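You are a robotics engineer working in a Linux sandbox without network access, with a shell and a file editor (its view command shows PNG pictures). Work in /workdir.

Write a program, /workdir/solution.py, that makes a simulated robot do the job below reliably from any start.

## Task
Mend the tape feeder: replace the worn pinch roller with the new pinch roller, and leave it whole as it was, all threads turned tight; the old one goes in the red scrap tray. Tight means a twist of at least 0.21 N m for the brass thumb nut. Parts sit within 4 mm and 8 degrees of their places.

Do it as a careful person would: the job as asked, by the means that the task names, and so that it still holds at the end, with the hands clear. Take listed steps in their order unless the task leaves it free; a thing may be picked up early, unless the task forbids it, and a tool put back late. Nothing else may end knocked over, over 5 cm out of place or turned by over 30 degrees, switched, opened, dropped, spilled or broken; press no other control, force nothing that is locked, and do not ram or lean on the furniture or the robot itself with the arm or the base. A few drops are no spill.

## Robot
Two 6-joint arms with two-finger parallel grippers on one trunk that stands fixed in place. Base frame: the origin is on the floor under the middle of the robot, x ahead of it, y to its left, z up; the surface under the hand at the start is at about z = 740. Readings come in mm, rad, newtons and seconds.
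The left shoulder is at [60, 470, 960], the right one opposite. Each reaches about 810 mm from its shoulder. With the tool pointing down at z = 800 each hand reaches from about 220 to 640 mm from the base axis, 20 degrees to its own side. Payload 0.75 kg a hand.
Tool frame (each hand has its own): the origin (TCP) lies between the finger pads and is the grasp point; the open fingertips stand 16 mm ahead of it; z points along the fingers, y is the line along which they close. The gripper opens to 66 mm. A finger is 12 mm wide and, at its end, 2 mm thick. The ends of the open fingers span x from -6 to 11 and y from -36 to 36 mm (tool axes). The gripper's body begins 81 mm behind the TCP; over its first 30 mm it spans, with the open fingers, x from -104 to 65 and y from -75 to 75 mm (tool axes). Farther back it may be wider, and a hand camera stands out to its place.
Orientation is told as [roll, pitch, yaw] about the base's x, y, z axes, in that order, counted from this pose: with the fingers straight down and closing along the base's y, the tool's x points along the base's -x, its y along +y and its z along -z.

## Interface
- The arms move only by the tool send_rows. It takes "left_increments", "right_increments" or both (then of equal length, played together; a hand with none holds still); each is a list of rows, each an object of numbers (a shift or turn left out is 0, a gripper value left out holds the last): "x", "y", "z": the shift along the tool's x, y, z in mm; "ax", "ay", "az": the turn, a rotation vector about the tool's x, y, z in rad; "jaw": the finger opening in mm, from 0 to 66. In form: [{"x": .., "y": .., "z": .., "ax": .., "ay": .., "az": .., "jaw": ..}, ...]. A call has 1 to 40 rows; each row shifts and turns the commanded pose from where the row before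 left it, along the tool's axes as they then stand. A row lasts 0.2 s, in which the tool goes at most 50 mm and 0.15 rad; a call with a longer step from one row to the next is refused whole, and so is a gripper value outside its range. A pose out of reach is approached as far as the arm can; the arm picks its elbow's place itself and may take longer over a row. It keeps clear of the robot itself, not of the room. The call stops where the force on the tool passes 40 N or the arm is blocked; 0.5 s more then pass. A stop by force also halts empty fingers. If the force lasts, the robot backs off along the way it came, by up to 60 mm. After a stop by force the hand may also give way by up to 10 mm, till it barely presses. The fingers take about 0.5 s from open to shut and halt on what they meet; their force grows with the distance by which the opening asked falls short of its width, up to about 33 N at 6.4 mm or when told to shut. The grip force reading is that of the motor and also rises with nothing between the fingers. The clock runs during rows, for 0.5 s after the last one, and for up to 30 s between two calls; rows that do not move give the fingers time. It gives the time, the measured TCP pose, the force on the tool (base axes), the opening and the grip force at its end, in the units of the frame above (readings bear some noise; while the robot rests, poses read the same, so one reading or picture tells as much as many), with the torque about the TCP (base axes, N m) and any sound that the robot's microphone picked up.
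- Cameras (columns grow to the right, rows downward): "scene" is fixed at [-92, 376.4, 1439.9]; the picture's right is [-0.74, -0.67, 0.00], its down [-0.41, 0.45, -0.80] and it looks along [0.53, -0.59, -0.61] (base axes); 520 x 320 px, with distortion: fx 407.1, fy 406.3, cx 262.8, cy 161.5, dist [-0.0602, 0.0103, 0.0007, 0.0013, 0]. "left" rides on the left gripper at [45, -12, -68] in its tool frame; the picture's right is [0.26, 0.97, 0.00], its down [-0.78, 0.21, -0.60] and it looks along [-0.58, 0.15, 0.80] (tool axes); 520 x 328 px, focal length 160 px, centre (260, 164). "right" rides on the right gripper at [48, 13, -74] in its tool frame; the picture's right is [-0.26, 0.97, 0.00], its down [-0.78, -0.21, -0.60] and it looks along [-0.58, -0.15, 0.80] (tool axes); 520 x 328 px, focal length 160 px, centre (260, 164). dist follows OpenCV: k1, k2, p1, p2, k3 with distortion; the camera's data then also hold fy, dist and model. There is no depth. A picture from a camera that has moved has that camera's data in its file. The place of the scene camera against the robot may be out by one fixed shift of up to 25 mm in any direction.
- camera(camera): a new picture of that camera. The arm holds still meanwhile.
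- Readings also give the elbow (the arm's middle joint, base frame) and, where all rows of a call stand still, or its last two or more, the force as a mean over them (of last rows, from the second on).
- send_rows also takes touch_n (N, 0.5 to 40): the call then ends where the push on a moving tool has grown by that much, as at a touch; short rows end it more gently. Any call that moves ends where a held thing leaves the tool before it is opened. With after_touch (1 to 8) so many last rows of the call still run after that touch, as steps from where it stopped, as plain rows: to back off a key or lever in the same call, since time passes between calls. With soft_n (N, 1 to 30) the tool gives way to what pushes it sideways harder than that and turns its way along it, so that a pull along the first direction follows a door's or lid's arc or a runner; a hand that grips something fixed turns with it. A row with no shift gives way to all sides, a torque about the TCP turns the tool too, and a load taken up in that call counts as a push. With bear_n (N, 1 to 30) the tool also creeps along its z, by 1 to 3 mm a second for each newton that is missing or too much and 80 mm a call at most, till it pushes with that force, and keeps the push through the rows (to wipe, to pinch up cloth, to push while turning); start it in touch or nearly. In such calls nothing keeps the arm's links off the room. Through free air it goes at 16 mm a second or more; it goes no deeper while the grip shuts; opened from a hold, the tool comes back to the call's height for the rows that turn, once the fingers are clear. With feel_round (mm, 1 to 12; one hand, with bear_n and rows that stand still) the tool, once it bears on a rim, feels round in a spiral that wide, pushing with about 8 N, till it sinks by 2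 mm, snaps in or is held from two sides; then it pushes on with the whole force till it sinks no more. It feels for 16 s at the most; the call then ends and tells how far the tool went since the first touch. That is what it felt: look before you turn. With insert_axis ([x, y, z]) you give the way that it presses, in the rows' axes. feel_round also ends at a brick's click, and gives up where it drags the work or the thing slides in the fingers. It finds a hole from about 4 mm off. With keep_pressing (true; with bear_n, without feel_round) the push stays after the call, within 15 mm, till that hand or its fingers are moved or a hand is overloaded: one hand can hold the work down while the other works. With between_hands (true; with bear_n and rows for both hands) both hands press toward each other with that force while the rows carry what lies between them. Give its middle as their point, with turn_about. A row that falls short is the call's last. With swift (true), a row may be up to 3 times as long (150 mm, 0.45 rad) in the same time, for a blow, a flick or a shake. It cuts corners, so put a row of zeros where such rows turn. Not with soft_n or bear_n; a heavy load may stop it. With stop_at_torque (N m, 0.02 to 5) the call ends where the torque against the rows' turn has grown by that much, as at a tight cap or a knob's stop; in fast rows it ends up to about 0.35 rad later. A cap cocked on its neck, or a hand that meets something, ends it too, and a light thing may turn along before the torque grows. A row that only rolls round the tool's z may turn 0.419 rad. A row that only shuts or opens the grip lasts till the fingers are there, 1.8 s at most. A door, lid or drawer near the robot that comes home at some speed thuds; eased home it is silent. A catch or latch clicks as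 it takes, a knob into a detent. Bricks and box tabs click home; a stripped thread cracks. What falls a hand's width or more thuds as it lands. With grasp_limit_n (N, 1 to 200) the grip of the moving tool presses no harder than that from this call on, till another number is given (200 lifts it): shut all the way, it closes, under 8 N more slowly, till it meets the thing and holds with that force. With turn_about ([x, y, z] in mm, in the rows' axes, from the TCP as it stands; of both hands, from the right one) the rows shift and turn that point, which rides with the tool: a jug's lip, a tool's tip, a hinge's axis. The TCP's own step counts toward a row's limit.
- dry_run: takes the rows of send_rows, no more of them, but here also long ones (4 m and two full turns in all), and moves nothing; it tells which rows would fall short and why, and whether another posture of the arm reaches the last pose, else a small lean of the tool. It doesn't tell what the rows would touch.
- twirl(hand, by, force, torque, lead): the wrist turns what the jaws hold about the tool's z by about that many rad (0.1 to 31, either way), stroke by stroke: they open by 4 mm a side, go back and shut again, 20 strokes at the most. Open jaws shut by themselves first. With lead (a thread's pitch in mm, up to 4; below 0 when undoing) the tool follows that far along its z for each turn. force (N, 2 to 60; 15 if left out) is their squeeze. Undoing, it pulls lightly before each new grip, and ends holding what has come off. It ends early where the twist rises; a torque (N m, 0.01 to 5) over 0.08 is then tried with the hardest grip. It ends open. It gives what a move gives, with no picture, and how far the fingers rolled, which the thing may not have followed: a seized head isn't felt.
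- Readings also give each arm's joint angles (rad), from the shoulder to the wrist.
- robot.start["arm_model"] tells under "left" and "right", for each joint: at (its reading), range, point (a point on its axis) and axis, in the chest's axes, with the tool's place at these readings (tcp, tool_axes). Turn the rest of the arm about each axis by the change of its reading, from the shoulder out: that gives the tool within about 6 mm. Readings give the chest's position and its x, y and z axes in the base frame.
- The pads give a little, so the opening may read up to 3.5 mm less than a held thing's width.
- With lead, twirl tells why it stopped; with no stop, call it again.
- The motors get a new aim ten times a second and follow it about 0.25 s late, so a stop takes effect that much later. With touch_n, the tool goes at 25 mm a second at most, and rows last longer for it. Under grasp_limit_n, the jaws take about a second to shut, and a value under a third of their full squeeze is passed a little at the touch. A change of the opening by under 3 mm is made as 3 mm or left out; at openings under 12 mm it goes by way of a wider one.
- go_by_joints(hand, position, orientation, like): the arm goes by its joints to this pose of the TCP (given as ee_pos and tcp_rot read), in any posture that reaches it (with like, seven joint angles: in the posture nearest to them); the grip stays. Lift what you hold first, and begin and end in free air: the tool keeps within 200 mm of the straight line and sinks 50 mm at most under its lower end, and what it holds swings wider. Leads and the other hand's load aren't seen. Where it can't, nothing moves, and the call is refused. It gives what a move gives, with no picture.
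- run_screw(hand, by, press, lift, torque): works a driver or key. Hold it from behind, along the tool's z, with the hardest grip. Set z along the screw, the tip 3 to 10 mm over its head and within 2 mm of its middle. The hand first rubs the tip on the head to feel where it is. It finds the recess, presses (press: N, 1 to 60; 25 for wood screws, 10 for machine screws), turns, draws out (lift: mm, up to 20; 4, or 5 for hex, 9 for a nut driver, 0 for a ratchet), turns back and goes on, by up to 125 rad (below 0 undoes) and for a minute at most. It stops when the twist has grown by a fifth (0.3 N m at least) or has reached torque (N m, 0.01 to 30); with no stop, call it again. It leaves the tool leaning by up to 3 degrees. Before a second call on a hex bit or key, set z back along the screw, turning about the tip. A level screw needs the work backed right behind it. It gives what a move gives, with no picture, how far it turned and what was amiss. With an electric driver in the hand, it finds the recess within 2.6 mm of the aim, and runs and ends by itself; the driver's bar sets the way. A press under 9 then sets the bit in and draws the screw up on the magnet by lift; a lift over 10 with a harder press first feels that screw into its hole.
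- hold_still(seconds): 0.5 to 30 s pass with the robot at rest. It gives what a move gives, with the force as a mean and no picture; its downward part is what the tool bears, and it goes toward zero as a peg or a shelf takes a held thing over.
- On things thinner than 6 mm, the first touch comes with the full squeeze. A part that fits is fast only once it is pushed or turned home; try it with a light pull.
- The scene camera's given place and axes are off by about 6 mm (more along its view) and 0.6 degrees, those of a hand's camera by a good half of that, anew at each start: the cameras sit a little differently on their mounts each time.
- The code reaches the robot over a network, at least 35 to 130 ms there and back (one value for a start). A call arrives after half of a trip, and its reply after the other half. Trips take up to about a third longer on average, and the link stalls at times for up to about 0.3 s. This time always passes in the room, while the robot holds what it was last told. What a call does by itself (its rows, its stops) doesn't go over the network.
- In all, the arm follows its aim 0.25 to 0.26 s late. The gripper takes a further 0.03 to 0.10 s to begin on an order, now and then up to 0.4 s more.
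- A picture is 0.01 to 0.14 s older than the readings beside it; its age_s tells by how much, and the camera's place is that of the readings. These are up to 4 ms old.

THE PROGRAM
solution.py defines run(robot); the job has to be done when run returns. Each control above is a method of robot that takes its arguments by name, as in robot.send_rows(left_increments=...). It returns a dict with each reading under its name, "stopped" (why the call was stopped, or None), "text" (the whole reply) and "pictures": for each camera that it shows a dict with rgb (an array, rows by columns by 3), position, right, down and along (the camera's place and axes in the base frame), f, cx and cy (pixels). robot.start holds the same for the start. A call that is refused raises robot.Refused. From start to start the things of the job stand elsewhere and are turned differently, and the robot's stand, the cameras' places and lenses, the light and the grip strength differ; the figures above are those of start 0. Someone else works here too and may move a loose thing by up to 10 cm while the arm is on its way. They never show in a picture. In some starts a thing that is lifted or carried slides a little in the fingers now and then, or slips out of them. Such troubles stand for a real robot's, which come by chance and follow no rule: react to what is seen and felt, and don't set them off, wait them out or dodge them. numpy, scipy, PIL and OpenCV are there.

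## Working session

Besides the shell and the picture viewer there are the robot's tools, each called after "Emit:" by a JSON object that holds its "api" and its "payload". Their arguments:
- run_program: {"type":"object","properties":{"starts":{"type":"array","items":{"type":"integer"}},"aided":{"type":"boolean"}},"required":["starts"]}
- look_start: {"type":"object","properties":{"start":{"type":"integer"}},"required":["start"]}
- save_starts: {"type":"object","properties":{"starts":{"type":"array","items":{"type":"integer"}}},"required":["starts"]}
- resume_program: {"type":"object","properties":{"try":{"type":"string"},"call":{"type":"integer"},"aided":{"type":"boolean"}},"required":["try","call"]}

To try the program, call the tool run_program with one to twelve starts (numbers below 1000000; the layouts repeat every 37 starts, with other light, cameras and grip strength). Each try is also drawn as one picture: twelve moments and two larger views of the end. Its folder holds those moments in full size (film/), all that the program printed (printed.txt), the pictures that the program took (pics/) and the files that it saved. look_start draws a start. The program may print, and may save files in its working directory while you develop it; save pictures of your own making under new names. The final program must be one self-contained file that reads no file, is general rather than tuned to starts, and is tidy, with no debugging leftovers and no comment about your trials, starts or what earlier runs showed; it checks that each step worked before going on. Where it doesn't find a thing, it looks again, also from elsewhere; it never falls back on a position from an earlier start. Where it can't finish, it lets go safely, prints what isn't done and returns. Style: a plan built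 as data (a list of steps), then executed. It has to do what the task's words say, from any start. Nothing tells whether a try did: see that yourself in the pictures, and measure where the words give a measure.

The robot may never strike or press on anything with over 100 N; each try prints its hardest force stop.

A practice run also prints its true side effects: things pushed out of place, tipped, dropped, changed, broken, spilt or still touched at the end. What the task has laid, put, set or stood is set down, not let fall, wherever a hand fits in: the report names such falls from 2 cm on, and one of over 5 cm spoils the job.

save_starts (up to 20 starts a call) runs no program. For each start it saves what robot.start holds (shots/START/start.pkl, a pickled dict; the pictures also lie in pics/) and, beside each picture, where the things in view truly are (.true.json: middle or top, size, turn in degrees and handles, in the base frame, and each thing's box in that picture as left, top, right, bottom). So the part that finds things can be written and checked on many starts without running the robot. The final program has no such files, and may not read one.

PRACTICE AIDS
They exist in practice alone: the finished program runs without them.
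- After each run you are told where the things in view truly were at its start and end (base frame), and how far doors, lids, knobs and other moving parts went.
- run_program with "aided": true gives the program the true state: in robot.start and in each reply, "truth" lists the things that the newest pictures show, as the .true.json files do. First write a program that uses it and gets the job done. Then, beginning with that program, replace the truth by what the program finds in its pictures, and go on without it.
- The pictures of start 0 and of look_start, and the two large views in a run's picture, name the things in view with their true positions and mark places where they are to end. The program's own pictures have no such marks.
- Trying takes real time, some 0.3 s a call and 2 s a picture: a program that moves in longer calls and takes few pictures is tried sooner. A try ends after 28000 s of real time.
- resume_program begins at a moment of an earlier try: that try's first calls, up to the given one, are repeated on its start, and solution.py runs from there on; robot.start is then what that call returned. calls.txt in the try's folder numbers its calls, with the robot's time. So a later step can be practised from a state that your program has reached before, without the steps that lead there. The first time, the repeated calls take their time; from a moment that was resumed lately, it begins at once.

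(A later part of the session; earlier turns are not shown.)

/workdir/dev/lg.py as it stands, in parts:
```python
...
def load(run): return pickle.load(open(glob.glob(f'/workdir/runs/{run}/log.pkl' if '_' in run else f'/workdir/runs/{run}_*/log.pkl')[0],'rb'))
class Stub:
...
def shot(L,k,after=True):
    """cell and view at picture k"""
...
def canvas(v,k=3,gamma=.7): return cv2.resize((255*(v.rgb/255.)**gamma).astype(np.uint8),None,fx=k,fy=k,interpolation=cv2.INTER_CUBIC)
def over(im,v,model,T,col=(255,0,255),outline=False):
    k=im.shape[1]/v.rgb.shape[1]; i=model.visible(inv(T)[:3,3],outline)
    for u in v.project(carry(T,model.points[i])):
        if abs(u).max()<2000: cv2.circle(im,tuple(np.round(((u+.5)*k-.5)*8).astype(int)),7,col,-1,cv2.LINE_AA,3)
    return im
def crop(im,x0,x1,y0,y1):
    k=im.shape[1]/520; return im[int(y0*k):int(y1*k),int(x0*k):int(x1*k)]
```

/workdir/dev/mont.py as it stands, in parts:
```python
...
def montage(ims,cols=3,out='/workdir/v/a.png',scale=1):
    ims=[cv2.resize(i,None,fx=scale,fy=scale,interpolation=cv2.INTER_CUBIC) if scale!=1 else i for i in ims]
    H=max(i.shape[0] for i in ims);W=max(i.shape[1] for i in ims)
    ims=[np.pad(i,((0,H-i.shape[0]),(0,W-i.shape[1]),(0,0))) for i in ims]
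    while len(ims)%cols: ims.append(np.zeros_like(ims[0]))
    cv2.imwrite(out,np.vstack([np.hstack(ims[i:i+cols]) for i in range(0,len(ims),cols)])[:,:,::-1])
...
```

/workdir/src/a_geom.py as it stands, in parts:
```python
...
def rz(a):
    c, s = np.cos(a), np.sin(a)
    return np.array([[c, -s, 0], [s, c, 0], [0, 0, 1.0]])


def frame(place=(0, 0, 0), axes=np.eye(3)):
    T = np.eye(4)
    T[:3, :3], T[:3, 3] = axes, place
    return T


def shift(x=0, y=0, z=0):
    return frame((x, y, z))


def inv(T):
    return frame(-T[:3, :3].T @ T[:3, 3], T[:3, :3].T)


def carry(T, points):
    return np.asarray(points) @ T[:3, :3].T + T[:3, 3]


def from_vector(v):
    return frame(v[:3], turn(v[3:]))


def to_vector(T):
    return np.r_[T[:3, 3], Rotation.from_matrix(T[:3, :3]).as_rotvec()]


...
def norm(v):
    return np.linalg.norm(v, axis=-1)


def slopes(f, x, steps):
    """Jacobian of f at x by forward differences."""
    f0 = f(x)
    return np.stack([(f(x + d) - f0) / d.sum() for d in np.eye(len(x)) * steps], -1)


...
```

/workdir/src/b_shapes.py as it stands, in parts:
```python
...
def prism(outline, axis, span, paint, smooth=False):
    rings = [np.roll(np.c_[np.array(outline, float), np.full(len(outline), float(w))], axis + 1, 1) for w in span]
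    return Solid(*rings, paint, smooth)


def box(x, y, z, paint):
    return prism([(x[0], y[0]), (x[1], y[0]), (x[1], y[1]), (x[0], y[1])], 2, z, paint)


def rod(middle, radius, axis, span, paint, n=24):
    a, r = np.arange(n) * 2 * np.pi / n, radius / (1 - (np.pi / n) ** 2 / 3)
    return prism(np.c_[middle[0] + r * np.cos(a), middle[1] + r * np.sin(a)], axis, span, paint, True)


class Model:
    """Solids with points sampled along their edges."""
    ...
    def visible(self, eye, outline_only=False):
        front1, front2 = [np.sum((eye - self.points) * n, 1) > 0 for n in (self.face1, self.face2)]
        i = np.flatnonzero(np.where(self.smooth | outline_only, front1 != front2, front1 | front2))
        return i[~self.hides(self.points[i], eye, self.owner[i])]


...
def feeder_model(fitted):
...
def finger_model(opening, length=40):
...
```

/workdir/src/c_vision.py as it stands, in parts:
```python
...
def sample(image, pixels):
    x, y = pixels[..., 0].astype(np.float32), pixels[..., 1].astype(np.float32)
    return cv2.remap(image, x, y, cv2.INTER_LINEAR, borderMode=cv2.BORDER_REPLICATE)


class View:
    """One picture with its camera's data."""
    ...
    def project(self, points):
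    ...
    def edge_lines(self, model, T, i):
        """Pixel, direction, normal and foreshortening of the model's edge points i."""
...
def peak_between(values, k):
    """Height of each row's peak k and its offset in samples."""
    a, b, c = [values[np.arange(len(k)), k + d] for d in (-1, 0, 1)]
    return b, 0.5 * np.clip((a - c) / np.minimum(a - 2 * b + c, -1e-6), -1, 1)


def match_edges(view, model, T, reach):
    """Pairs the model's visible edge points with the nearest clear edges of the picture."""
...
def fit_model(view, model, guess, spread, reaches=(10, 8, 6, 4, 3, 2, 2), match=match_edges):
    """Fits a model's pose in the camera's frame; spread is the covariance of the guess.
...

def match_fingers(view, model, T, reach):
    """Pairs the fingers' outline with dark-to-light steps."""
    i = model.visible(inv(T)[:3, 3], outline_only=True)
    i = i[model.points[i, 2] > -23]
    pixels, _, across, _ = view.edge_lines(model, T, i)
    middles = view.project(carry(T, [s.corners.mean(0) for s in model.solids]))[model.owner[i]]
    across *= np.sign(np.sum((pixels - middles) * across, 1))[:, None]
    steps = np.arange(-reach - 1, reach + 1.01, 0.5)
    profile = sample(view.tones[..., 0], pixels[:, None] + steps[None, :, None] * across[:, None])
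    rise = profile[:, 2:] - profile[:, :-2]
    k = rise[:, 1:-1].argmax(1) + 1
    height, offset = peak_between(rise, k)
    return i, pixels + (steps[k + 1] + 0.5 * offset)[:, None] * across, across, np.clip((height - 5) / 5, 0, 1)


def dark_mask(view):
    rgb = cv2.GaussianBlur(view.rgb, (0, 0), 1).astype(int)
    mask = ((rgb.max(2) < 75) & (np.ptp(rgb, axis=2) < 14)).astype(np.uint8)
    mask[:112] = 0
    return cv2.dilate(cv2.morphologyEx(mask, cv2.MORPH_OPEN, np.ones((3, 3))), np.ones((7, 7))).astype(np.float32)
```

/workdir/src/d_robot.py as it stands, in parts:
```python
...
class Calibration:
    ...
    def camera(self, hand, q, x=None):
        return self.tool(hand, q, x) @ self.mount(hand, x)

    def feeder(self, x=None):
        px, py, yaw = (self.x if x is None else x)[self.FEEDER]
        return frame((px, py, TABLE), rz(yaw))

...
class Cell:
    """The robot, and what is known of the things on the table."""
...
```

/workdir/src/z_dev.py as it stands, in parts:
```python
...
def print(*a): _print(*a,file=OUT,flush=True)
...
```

View /workdir/v/a.png

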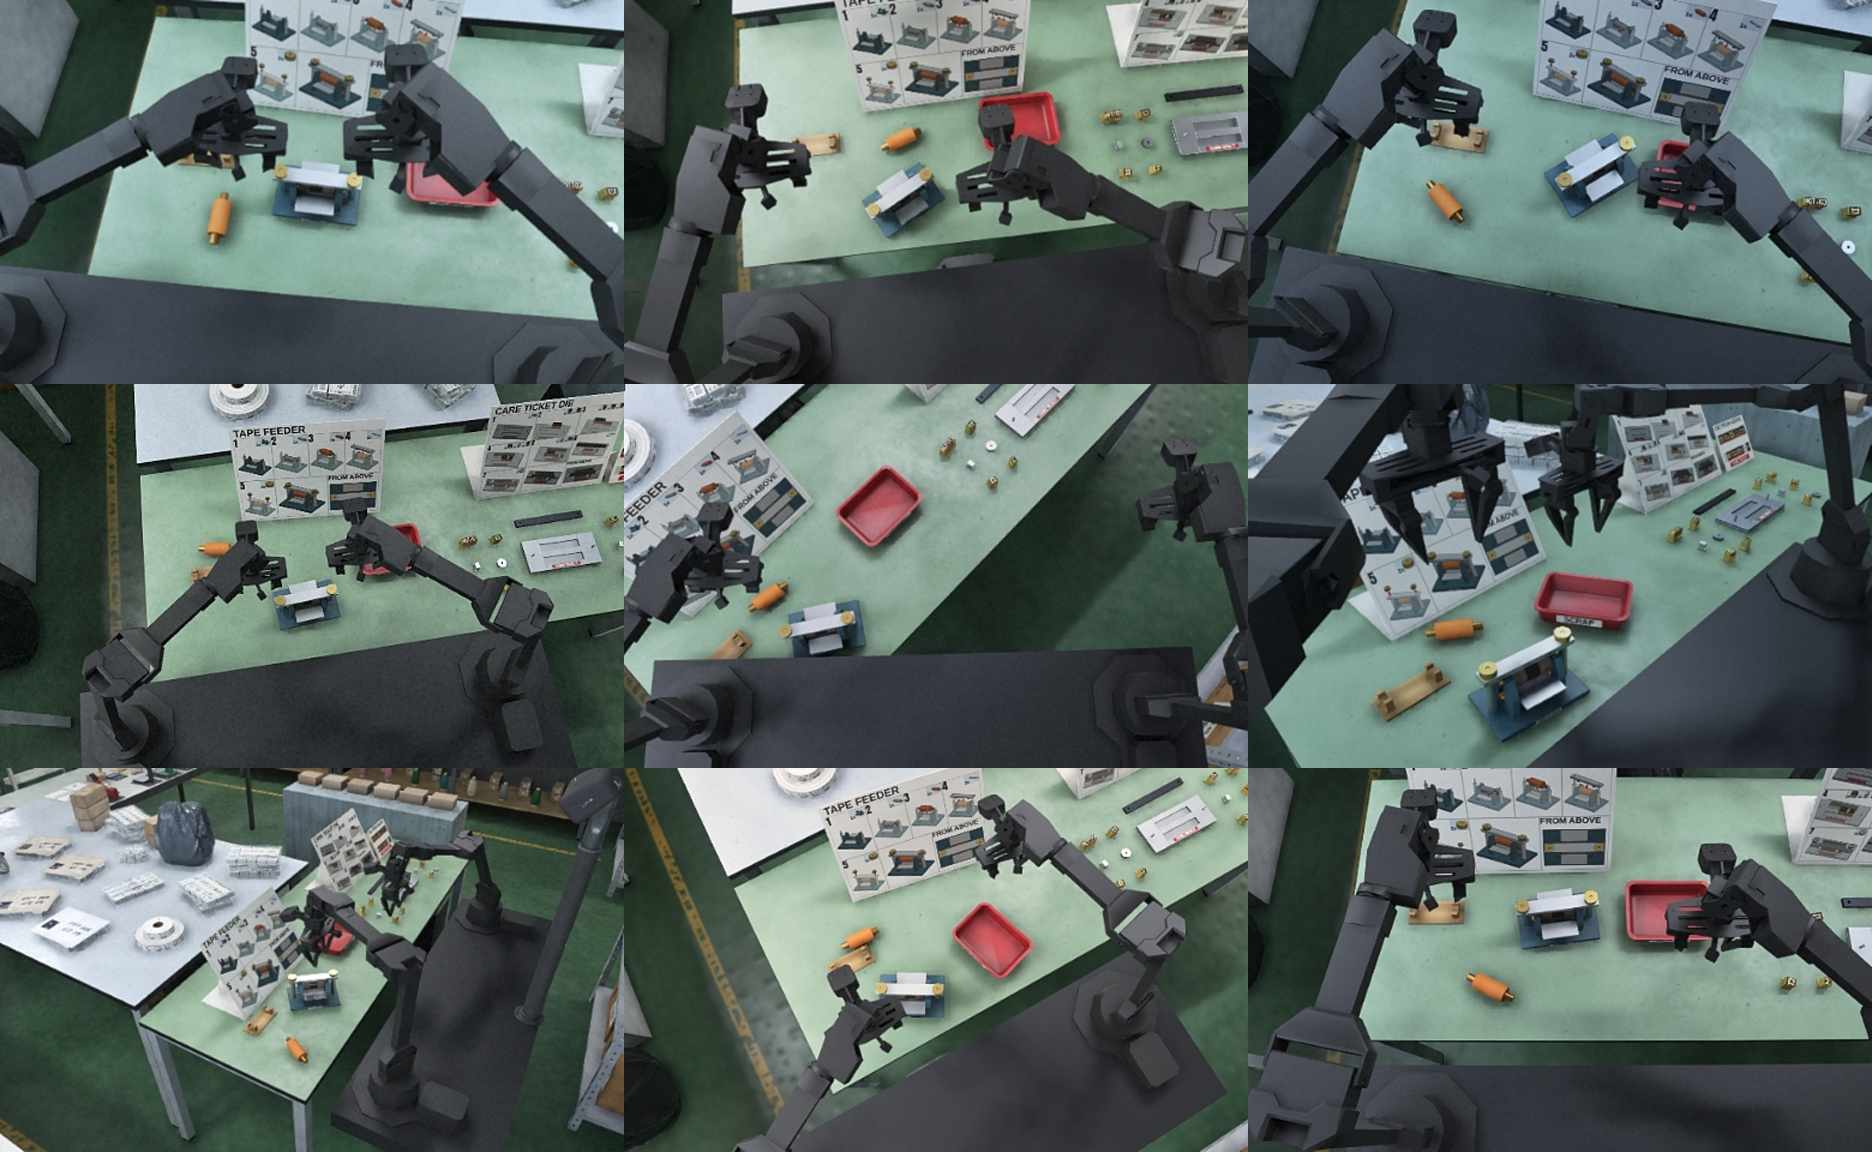

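```bash
cd /workdir/src; python3 - <<'E'
s=open('c_vision.py').read()
a=s.index("def match_fingers"); b=s.index("def dark_mask")
s=s[:a]+'''def finger_outline(view, model, T):
    """Edge points on the outline of the fingers' ends, with their pixels and outward normals."""
    i = model.visible(inv(T)[:3, 3], outline_only=True)
    i = i[model.points[i, 2] > -23]
    pixels, _, across, _ = view.edge_lines(model, T, i)
    middles = view.project(carry(T, [s.corners.mean(0) for s in model.solids]))[model.owner[i]]
    return i, pixels, across * np.sign(np.sum((pixels - middles) * across, 1))[:, None]


def unlike_fingers(view):
    """Low on the dark, colourless fingers and high on what lies behind them."""
    return np.minimum(view.tones[..., 0], 70) + norm(view.tones[..., 1:])


def search_fingers(view, model, T):
    """The shift of the tool's pose that puts the fingers' outline on the strongest steps."""
    i, _, across = finger_outline(view, model, T)
    image = cv2.GaussianBlur(unlike_fingers(view), (0, 0), 0.8)
    shifts = np.mgrid[-10:10.1:1, -10:10.1:1, -18:18.1:1.5].reshape(3, -1).T
    pixels = view.project(carry(T, model.points[i][None, ::2] + shifts[:, None]))
    steps = sample(image, pixels + 1.5 * across[::2]) - sample(image, pixels - 1.5 * across[::2])
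    return T @ shift(*shifts[np.clip(steps, -10, 30).mean(1).argmax()])


def match_fingers(view, model, T, reach):
    i, pixels, across = finger_outline(view, model, T)
    steps = np.arange(-reach - 1, reach + 1.01, 0.5)
    profile = sample(view.tones[..., 0], pixels[:, None] + steps[None, :, None] * across[:, None])
    rise = profile[:, 2:] - profile[:, :-2]
    k = rise[:, 1:-1].argmax(1) + 1
    height, offset = peak_between(rise, k)
    return i, pixels + (steps[k + 1] + 0.5 * offset)[:, None] * across, across, np.clip((height - 5) / 5, 0, 1)


'''+s[b:]
open('c_vision.py','w').write(s)
E
cd ../dev; cat > t9.py <<'E'
from lg import *
import time
def one(v,T0,jaw):
    m=finger_model(jaw); T=search_fingers(v,m,T0)
    T,q,I=fit_model(v,m,T,np.diag([3,3,3,.004,.004,.004])**2,(3,2,2,2),match_fingers); return '%s %.2f'%(inv(T)[:3,3].round(1),q)
for run in ['009_start6']+[f'005_start{s}' for s in (0,3,15,18,22)]:
    L=load(run); cell=Cell(Stub(L)); last=None; o={'left':[],'right':[]}
    for e in L:
        if 'left_ee_pos' in e[2]: last=e[2]
        if e[0]=='camera' and e[1]['camera']!='scene':
            h=e[1]['camera']
            if len(o[h])<7: t=time.time(); o[h].append(one(View(e[2]['pictures'][h]),inv(cell.calibration.mounts[h]),last[h+'_opening'])); t=time.time()-t
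    for h in o: print(run,h,' '.join(o[h]))
print(t)
L=load('009_start11'); ims=[]
for k in (44,45,46,47,48,39):
    cell,v=shot(L,k); cal=cell.calibration; im=canvas(v,4); m=feeder_model(cell.fitted)
    T,q,_=fit_model(v,m,inv(cal.camera(v.hand,v.joints))@cal.feeder(),np.diag([2,2,2,.01,.01,.01])**2,(4,3,2,2)); print(q)
    over(im,v,m,T); c=v.project(carry(T,np.array([[0,0,70.]])))[0]; x=np.clip(c[0],78,440); y=np.clip(c[1],100,220); ims.append(crop(im,x-78,x+78,y-100,y+100))
montage(ims,3)
E
python3 t9.py
```

```text
009_start6 left [ 45.4 -15.2 -77.5] 0.77 [ 45.4 -15.2 -77.5] 0.88 [ 45.4 -15.2 -77.4] 0.98 [ 45.4 -15.1 -77.5] 0.63 [ 45.4 -15.2 -77.5] 0.92 [ 45.5 -15.2 -77.8] 0.88 [ 45.6 -15.  -77.7] 0.82
009_start6 right 
005_start0 left [ 53.1 -12.8 -80.4] 0.91 [ 53.2 -12.8 -80.6] 0.87 [ 53.1 -12.7 -80.2] 0.92 [ 50.6 -11.8 -74.4] 0.98 [ 53.2 -12.8 -80.4] 0.90 [ 53.2 -12.9 -80.5] 0.94 [ 53.2 -12.8 -80.3] 0.97
005_start0 right [ 47.1  14.  -70.6] 0.92 [ 47.3  14.  -71. ] 0.84 [ 47.4  14.  -71.3] 0.86 [ 46.8  13.7 -69.7] 0.96 [ 47.1  13.9 -70.5] 0.91 [ 47.1  13.9 -70.3] 1.00 [ 47.   14.  -70.2] 0.92
005_start3 left [ 48.5 -13.9 -73.7] 0.89 [ 48.4 -13.9 -73.4] 0.99 [ 48.5 -13.9 -73.6] 0.94 [ 45.9 -13.  -67.4] 0.90 [ 48.6 -13.9 -73.9] 0.88 [ 48.6 -13.9 -73.9] 0.85 [ 48.6 -14.  -73.7] 0.99
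005_start3 right [ 48.7  13.6 -75.1] 0.93 [ 48.7  13.6 -75. ] 0.85 [ 48.7  13.6 -75.1] 0.84 [ 47.1  13.  -71.1] 0.90 [ 48.8  13.6 -75.2] 0.93 [ 48.7  13.7 -75.2] 0.86 [ 48.7  13.8 -75.1] 1.00
005_start15 left [ 51.3 -12.9 -75.7] 0.87 [ 51.4 -12.8 -75.8] 0.90 [ 51.4 -12.8 -75.9] 0.92 [ 51.3 -12.6 -75.4] 0.89 [ 51.3 -12.9 -75.7] 0.86 [ 51.4 -12.8 -75.7] 0.88 [ 51.3 -12.9 -75.5] 1.00
005_start15 right [ 49.3   9.7 -74.3] 0.89 [ 49.3   9.7 -74.2] 0.97 [ 49.3   9.6 -74.3] 0.92 [ 47.7   9.1 -70.1] 0.87 [ 49.3   9.7 -74.3] 0.90 [ 49.4   9.7 -74.3] 0.84 [ 49.3   9.7 -74.3] 0.83
005_start18 left [ 44.9 -14.6 -65. ] 0.88 [ 44.8 -14.6 -64.8] 0.88 [ 44.8 -14.5 -64.9] 0.88 [ 44.1 -14.1 -63.1] 0.98 [ 44.9 -14.6 -65.1] 0.87 [ 45.  -14.6 -65. ] 0.82 [ 44.9 -14.6 -64.9] 0.90
005_start18 right [ 51.2  13.9 -82.7] 0.93 [ 51.3  13.9 -82.8] 1.00 [ 51.4  13.9 -82.8] 0.87 [ 50.3  13.5 -80.2] 0.99 [ 51.2  13.9 -82.7] 0.93 [ 51.3  13.9 -82.6] 1.00 [ 51.2  13.9 -82.6] 0.92
005_start22 left [ 49.2 -11.3 -77.7] 0.77 [ 49.1 -11.3 -77.8] 0.80 [ 49.2 -11.2 -78. ] 0.84 [ 46.9 -10.6 -72. ] 0.64 [ 49.2 -11.3 -77.8] 0.79 [ 49.1 -11.3 -77.7] 0.89 [ 49.2 -11.4 -77.8] 0.92
005_start22 right [ 49.9  11.4 -73. ] 0.88 [ 49.9  11.5 -72.9] 0.93 [ 50.   11.5 -73.3] 0.87 [ 50.2  11.4 -73.5] 0.91 [ 49.9  11.4 -73. ] 0.88 [ 49.9  11.4 -72.8] 0.99 [ 49.8  11.5 -72.7] 0.71
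0.16649436950683594
0.5940890970359155
0.6066068073009996
0.6296785710866077
0.6713409264047882
0.595274367455877
0.6368053036971343
```

View /workdir/v/a.png

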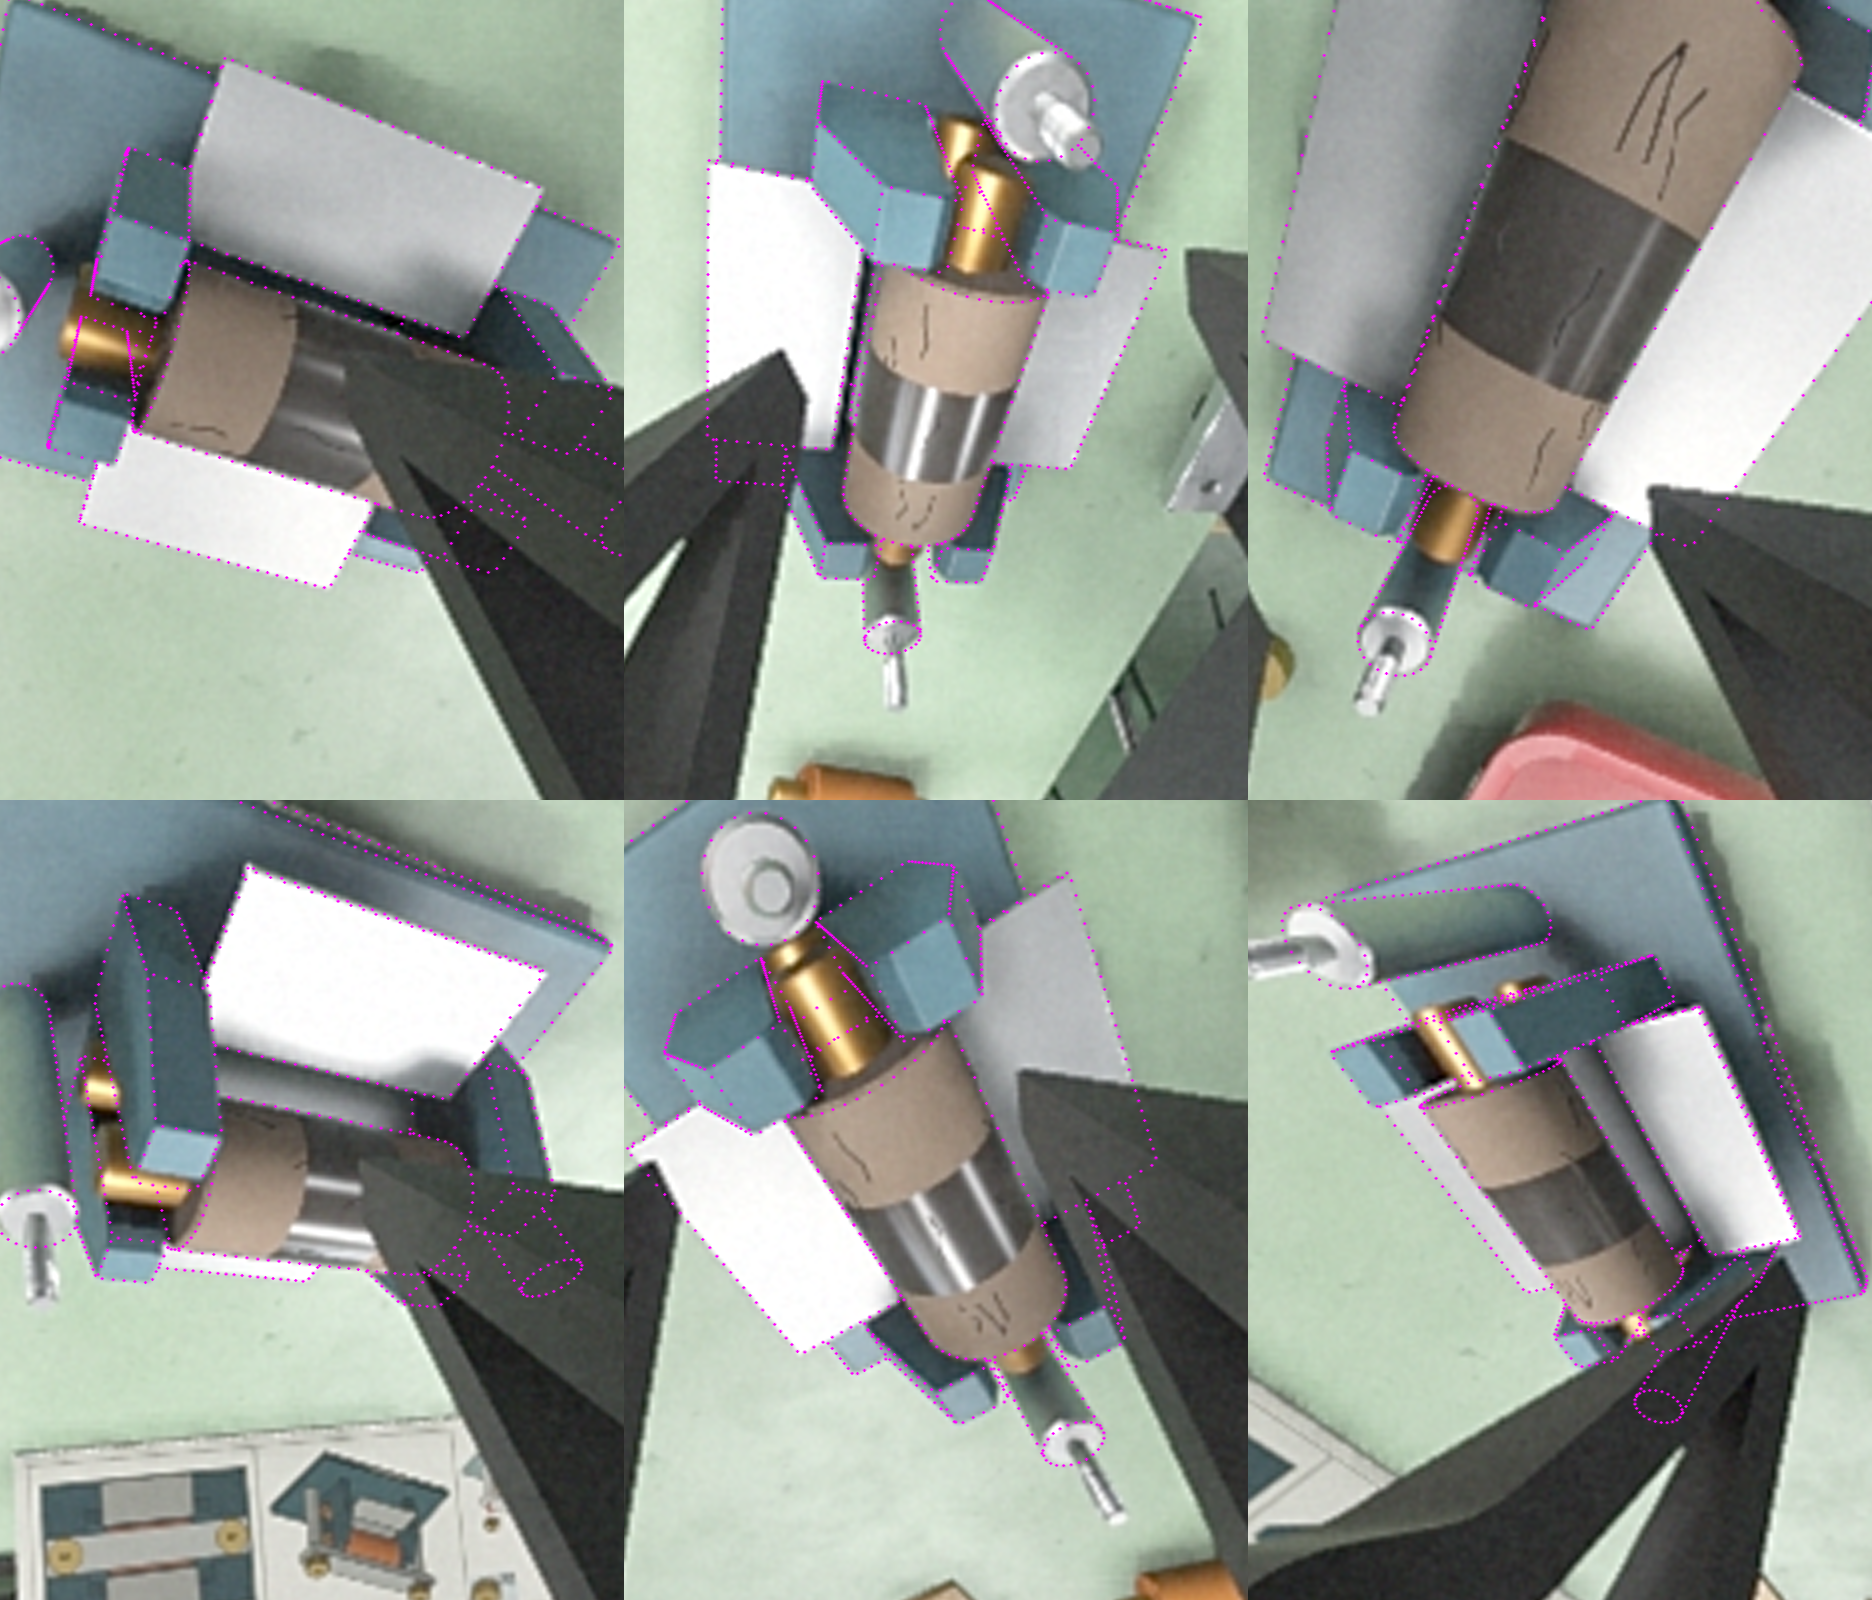

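```bash
cd /workdir/dev; cat > ba2.py <<'E'
from lg import *
def fm(P,fitted):
    P=type('P',(),P)
    S=[box((-P.bx,P.bx),(-P.by,P.by),(0,P.tb),"blue"),rod((0,32),16,0,(-35,35),"steel"),rod((0,32),P.jr,0,(-55,55),"brass",12)]
    for s in (-1,1):
        for t in (-1,1):
            S.append(prism([(t*P.sl,P.tb),(t*P.cyb,P.tb),(t*P.cyb,P.cz1),(t*P.cyt,P.cz2),(t*P.st,P.cz2),(t*P.sl,P.sz)],0,(s*P.ci,s*P.co),"blue"))
        S.append(box((-P.gx,P.gx),(s*P.g0,s*P.g1),(P.gz-2,P.gz),"white"))
        S.append(rod((s*70,0),P.pr,2,(P.tb,P.pz),"steel"))
        S.append(rod((s*70,0),P.sr,2,(P.pz,P.sz2),"steel",12))
        if s in fitted: S+=[rod((s*70,0),P.nr,2,(97,109),"brass"),rod((s*70,0),P.nh,2,(109,109.05),"dark",12)]
    if 'roller' in fitted: S+=[rod((0,66),P.rr,0,(-P.rl,P.rl),"rubber"),rod((0,66),P.jr,0,(-55,55),"brass",12)]
    if 'bridge' in fitted: S.append(box((-P.bl,P.bl),(-P.bw,P.bw),(P.pz,P.bz),"white"))
    return S
def bm(P,_):
    P=type('P',(),P)
    return [box((-85,85),(-P.bw,P.bw),(-5,5),'white')]+[rod((s*70,0),P.bh,2,(5,5.05),'dark',12) for s in (-1,1)]
P=dict(bx=86.9,by=57.1,tb=11.7,jr=7,sl=8,st=10,sz=76,cyb=33.8,cz1=49,cyt=22,cz2=81.6,ci=38.1,co=51.7,gx=38,g0=21,g1=54.8,gz=46,pr=7.8,pz=87.2,sr=3,sz2=107,nr=13.7,nh=3.3,rr=18,rl=35,bl=85,bw=14,bz=97,bh=3.5)
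free=[k for k in P if k not in('bz',)]
G=[]
L=load('009_start11')
for k in [1,2,3,4,5,6,15,16,25,26,27,28,29,39,44,45,46,47,48]:
    cell,v=shot(L,k); cal=cell.calibration; G.append([v,inv(cal.camera(v.hand,v.joints))@cal.feeder(),fm,set(cell.fitted)])
for k in [39,40,41,42]:
    cell,v=shot(L,k); cal=cell.calibration; G.append([v,inv(cal.camera(v.hand,v.joints))@frame((222,-169,757),rz(-np.pi/2)),bm,None])
for g in G: g.append(g[1])
P0=dict(P)
for reach in (4,3,2,2,2,2):
    K=len(free); H=np.eye(K)*.3; gr=np.array([P[f]-P0[f] for f in free])*.3; keep=[]; cache={}
    for g in G:
        v,T,f,fit_,T0=g; key=(f,str(fit_))
        if key not in cache:
            m=Model(f(P,fit_),2.); cache[key]=(m,[Model(f({**P,n:P[n]+1e-3},fit_),counts=m.counts).points for n in free])
        m,ms=cache[key]; i,px,n,w=match_edges(v,m,T,reach)
        res=lambda T,p:np.sum((v.project(carry(T,p[i]))-px)*n,1)
        r=res(T,m.points); A=slopes(lambda x:res(T@from_vector(x),m.points),np.zeros(6),1e-4); B=np.stack([(res(T,p)-r)/1e-3 for p in ms],1)
        w=w/(1+(4*r/reach)**2)**2; Pi=np.diag(1/np.array([1,1,.4,.004,.004,.006])**2)
        AA=np.linalg.inv(A.T@(A*w[:,None])+Pi); AB=A.T@(B*w[:,None]); Ar=A.T@(w*r)+Pi@to_vector(inv(T0)@T)
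        H+=B.T@(B*w[:,None])-AB.T@AA@AB; gr+=B.T@(w*r)-AB.T@AA@Ar; keep.append((AA,AB,Ar))
    dx=-np.linalg.solve(H,gr)
    for f,x in zip(free,dx): P[f]+=x
    for g,(AA,AB,Ar) in zip(G,keep): g[1]=g[1]@from_vector(-AA@(Ar+AB@dx))
print({k:round(float(x),2) for k,x in P.items()}); print(np.mean([to_vector(inv(g[4])@g[1]) for g in G],0))
ims=[]
for g in (G[8],G[9],G[15],G[18],G[20],G[21]):
    v,T=g[:2]; im=canvas(v,6,1); over(im,v,Model(g[2](P,g[3]),2.),T)
    c=min([v.project(carry(T,np.array([[s*70,0,100. if g[2] is fm else 0]])))[0] for s in (-1,1)],key=lambda c:c[1]); x=np.clip(c[0],50,440); y=np.clip(c[1]+15,50,220); ims.append(crop(im,x-50,x+50,y-50,y+50))
montage(ims,3)
E
python3 ba2.py
```

```text
{'bx': 87.18, 'by': 56.8, 'tb': 11.51, 'jr': 7.37, 'sl': 8.68, 'st': 9.62, 'sz': 76.3, 'cyb': 33.8, 'cz1': 49.36, 'cyt': 21.99, 'cz2': 81.42, 'ci': 38.09, 'co': 51.76, 'gx': 38.15, 'g0': 20.97, 'g1': 54.89, 'gz': 45.86, 'pr': 7.78, 'pz': 87.09, 'sr': 2.77, 'sz2': 106.84, 'nr': 13.67, 'nh': 3.23, 'rr': 17.82, 'rl': 35.26, 'bl': 84.88, 'bw': 13.95, 'bz': 97.0, 'bh': 2.98}
[ 0.06 -0.07 -0.01  0.   -0.   -0.  ]
```

View /workdir/v/a.png

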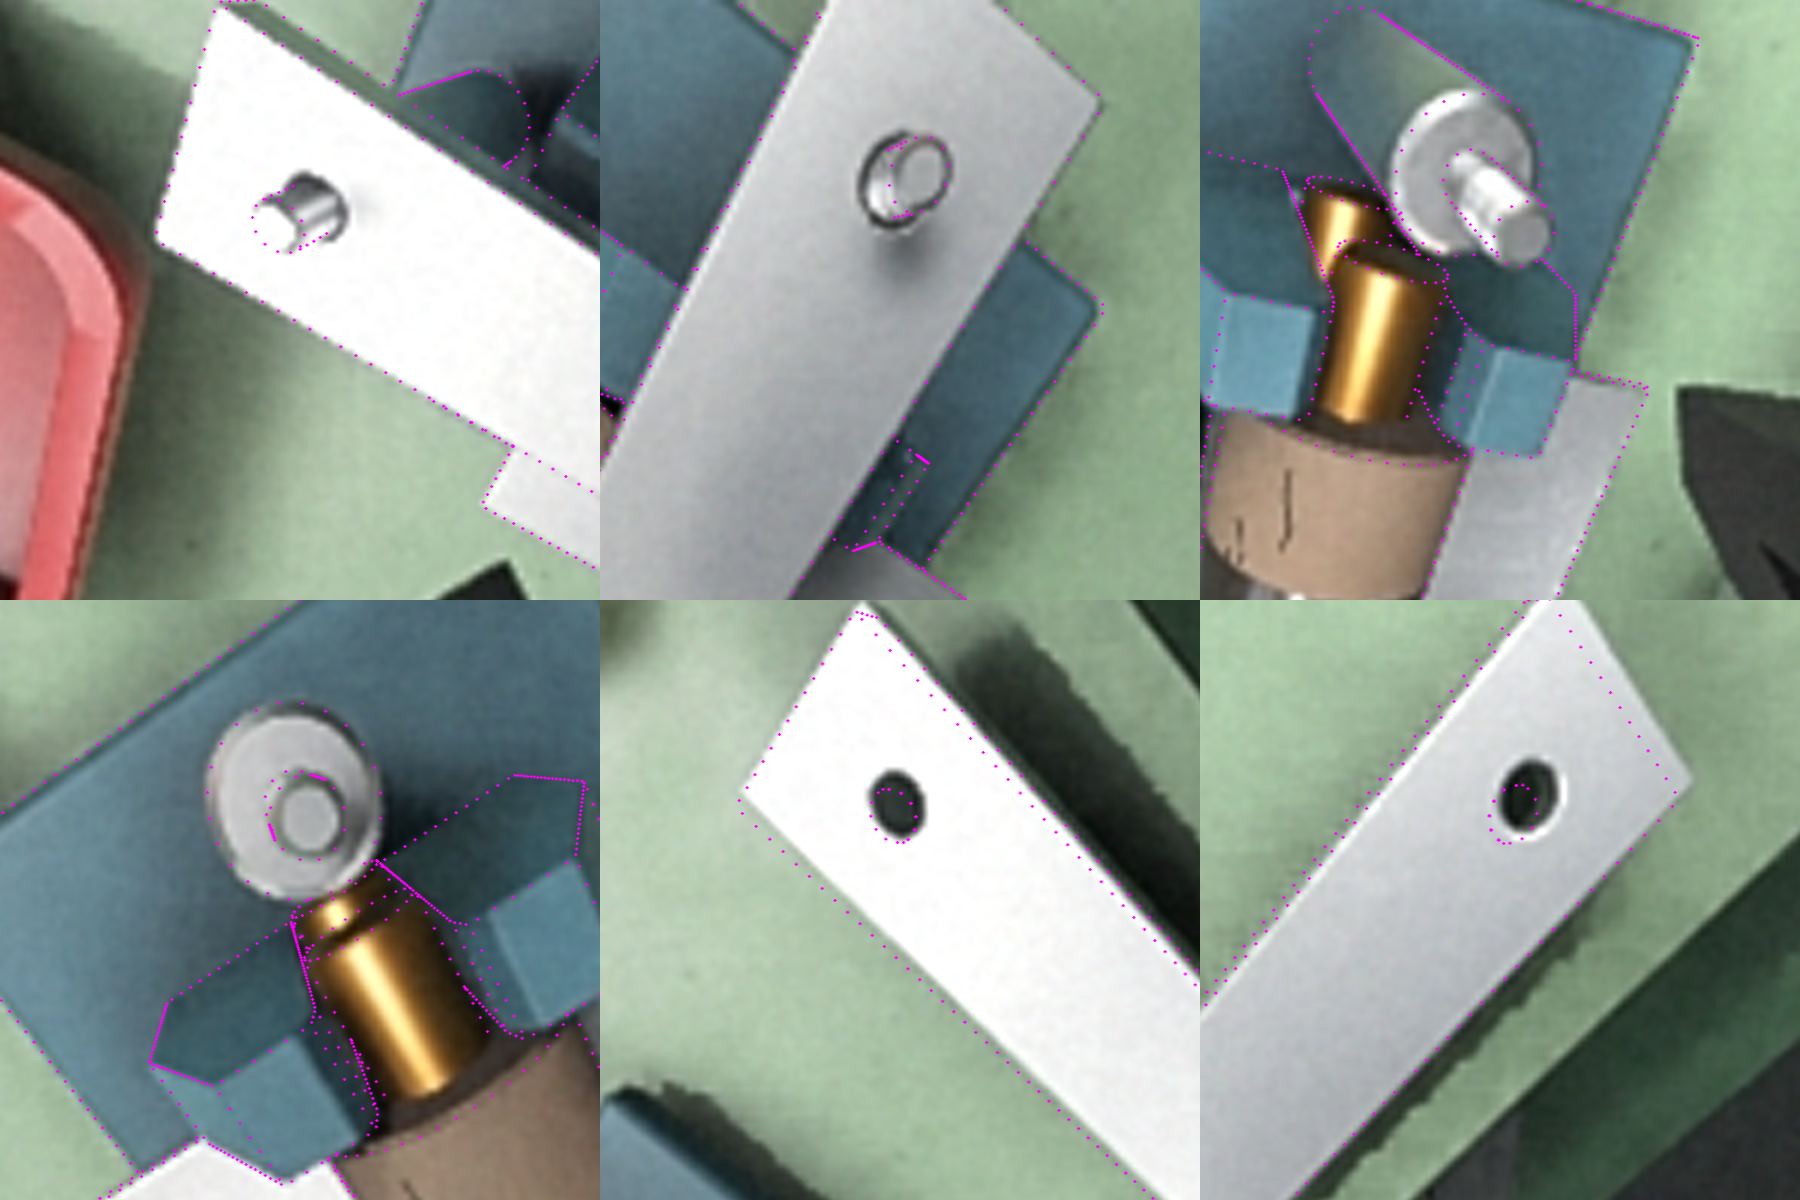

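```bash
cd /workdir && ls -la . src dev runs && cat mk && cat src/a_geom.py src/b_shapes.py
```

```text
.:
total 64
drwxr-xr-x  9 agent agent  4096 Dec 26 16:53 .
drwxr-xr-x 22 root  root   4096 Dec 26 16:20 ..
drwxr-xr-x  2 agent agent  4096 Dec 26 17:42 dev
drwxr-xr-x  2 agent agent  4096 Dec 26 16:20 pics
drwxr-xr-x 16 agent agent  4096 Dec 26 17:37 runs
drwxr-xr-x 42 agent agent  4096 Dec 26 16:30 shots
-rw-r--r--  1 agent agent 28162 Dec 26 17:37 solution.py
drwxr-xr-x  2 agent agent  4096 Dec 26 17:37 src
drwxr-xr-x  3 agent agent  4096 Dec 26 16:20 start0
drwxr-xr-x  2 agent agent  4096 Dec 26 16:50 v

dev:
total 80
drwxr-xr-x 2 agent agent 4096 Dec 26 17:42 .
drwxr-xr-x 9 agent agent 4096 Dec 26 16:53 ..
-rw-r--r-- 1 agent agent 1822 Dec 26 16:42 ba.py
-rw-r--r-- 1 agent agent 3179 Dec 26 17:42 ba2.py
-rw-r--r-- 1 agent agent 1552 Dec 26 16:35 base0.py
-rw-r--r-- 1 agent agent 1610 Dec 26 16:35 kin.py
-rw-r--r-- 1 agent agent  841 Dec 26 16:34 layouts.py
-rw-r--r-- 1 agent agent 1561 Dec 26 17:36 lg.py
-rw-r--r-- 1 agent agent 1242 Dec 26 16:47 mont.py
-rw-r--r-- 1 agent agent  959 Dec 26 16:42 t1.py
-rw-r--r-- 1 agent agent 2584 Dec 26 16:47 t2.py
-rw-r--r-- 1 agent agent 1172 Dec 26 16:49 t3.py
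-rw-r--r-- 1 agent agent 1891 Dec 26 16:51 t4.py
-rw-r--r-- 1 agent agent 1030 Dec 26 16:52 t5.py
-rw-r--r-- 1 agent agent 1021 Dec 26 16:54 t6.py
-rw-r--r-- 1 agent agent 1398 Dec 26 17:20 t7.py
-rw-r--r-- 1 agent agent  533 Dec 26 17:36 t8.py
-rw-r--r-- 1 agent agent 1168 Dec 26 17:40 t9.py
-rw-r--r-- 1 agent agent 7631 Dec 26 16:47 trk.py

runs:
total 64
drwxr-xr-x 16 agent agent 4096 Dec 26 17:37 .
drwxr-xr-x  9 agent agent 4096 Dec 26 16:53 ..
drwxr-xr-x  4 agent agent 4096 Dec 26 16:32 003_start0
drwxr-xr-x  4 agent agent 4096 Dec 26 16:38 004_start11
drwxr-xr-x  4 agent agent 4096 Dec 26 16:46 005_start0
drwxr-xr-x  4 agent agent 4096 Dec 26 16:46 005_start15
drwxr-xr-x  4 agent agent 4096 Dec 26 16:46 005_start16
drwxr-xr-x  4 agent agent 4096 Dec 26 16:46 005_start18
drwxr-xr-x  4 agent agent 4096 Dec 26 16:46 005_start22
drwxr-xr-x  4 agent agent 4096 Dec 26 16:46 005_start3
drwxr-xr-x  4 agent agent 4096 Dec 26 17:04 006_start11
drwxr-xr-x  4 agent agent 4096 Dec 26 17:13 007_start11
drwxr-xr-x  4 agent agent 4096 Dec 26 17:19 008_start11
drwxr-xr-x  4 agent agent 4096 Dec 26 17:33 009_start11
drwxr-xr-x  4 agent agent 4096 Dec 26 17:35 009_start6
drwxr-xr-x  4 agent agent 4096 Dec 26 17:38 010_start11

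src:
total 60
drwxr-xr-x 2 agent agent  4096 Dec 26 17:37 .
drwxr-xr-x 9 agent agent  4096 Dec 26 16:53 ..
-rw-r--r-- 1 agent agent  3287 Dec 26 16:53 a_geom.py
-rw-r--r-- 1 agent agent  4841 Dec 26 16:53 b_shapes.py
-rw-r--r-- 1 agent agent  6636 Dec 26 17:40 c_vision.py
-rw-r--r-- 1 agent agent 10011 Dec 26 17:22 d_robot.py
-rwxr-xr-x 1 agent agent   145 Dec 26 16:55 mk
-rw-r--r-- 1 agent agent  1115 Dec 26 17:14 x1.py
-rw-r--r-- 1 agent agent  3344 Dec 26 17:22 x2.py
-rw-r--r-- 1 agent agent   806 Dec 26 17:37 x3.py
-rw-r--r-- 1 agent agent  3484 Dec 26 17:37 z_dev.pycat: mk: No such file or directory
```

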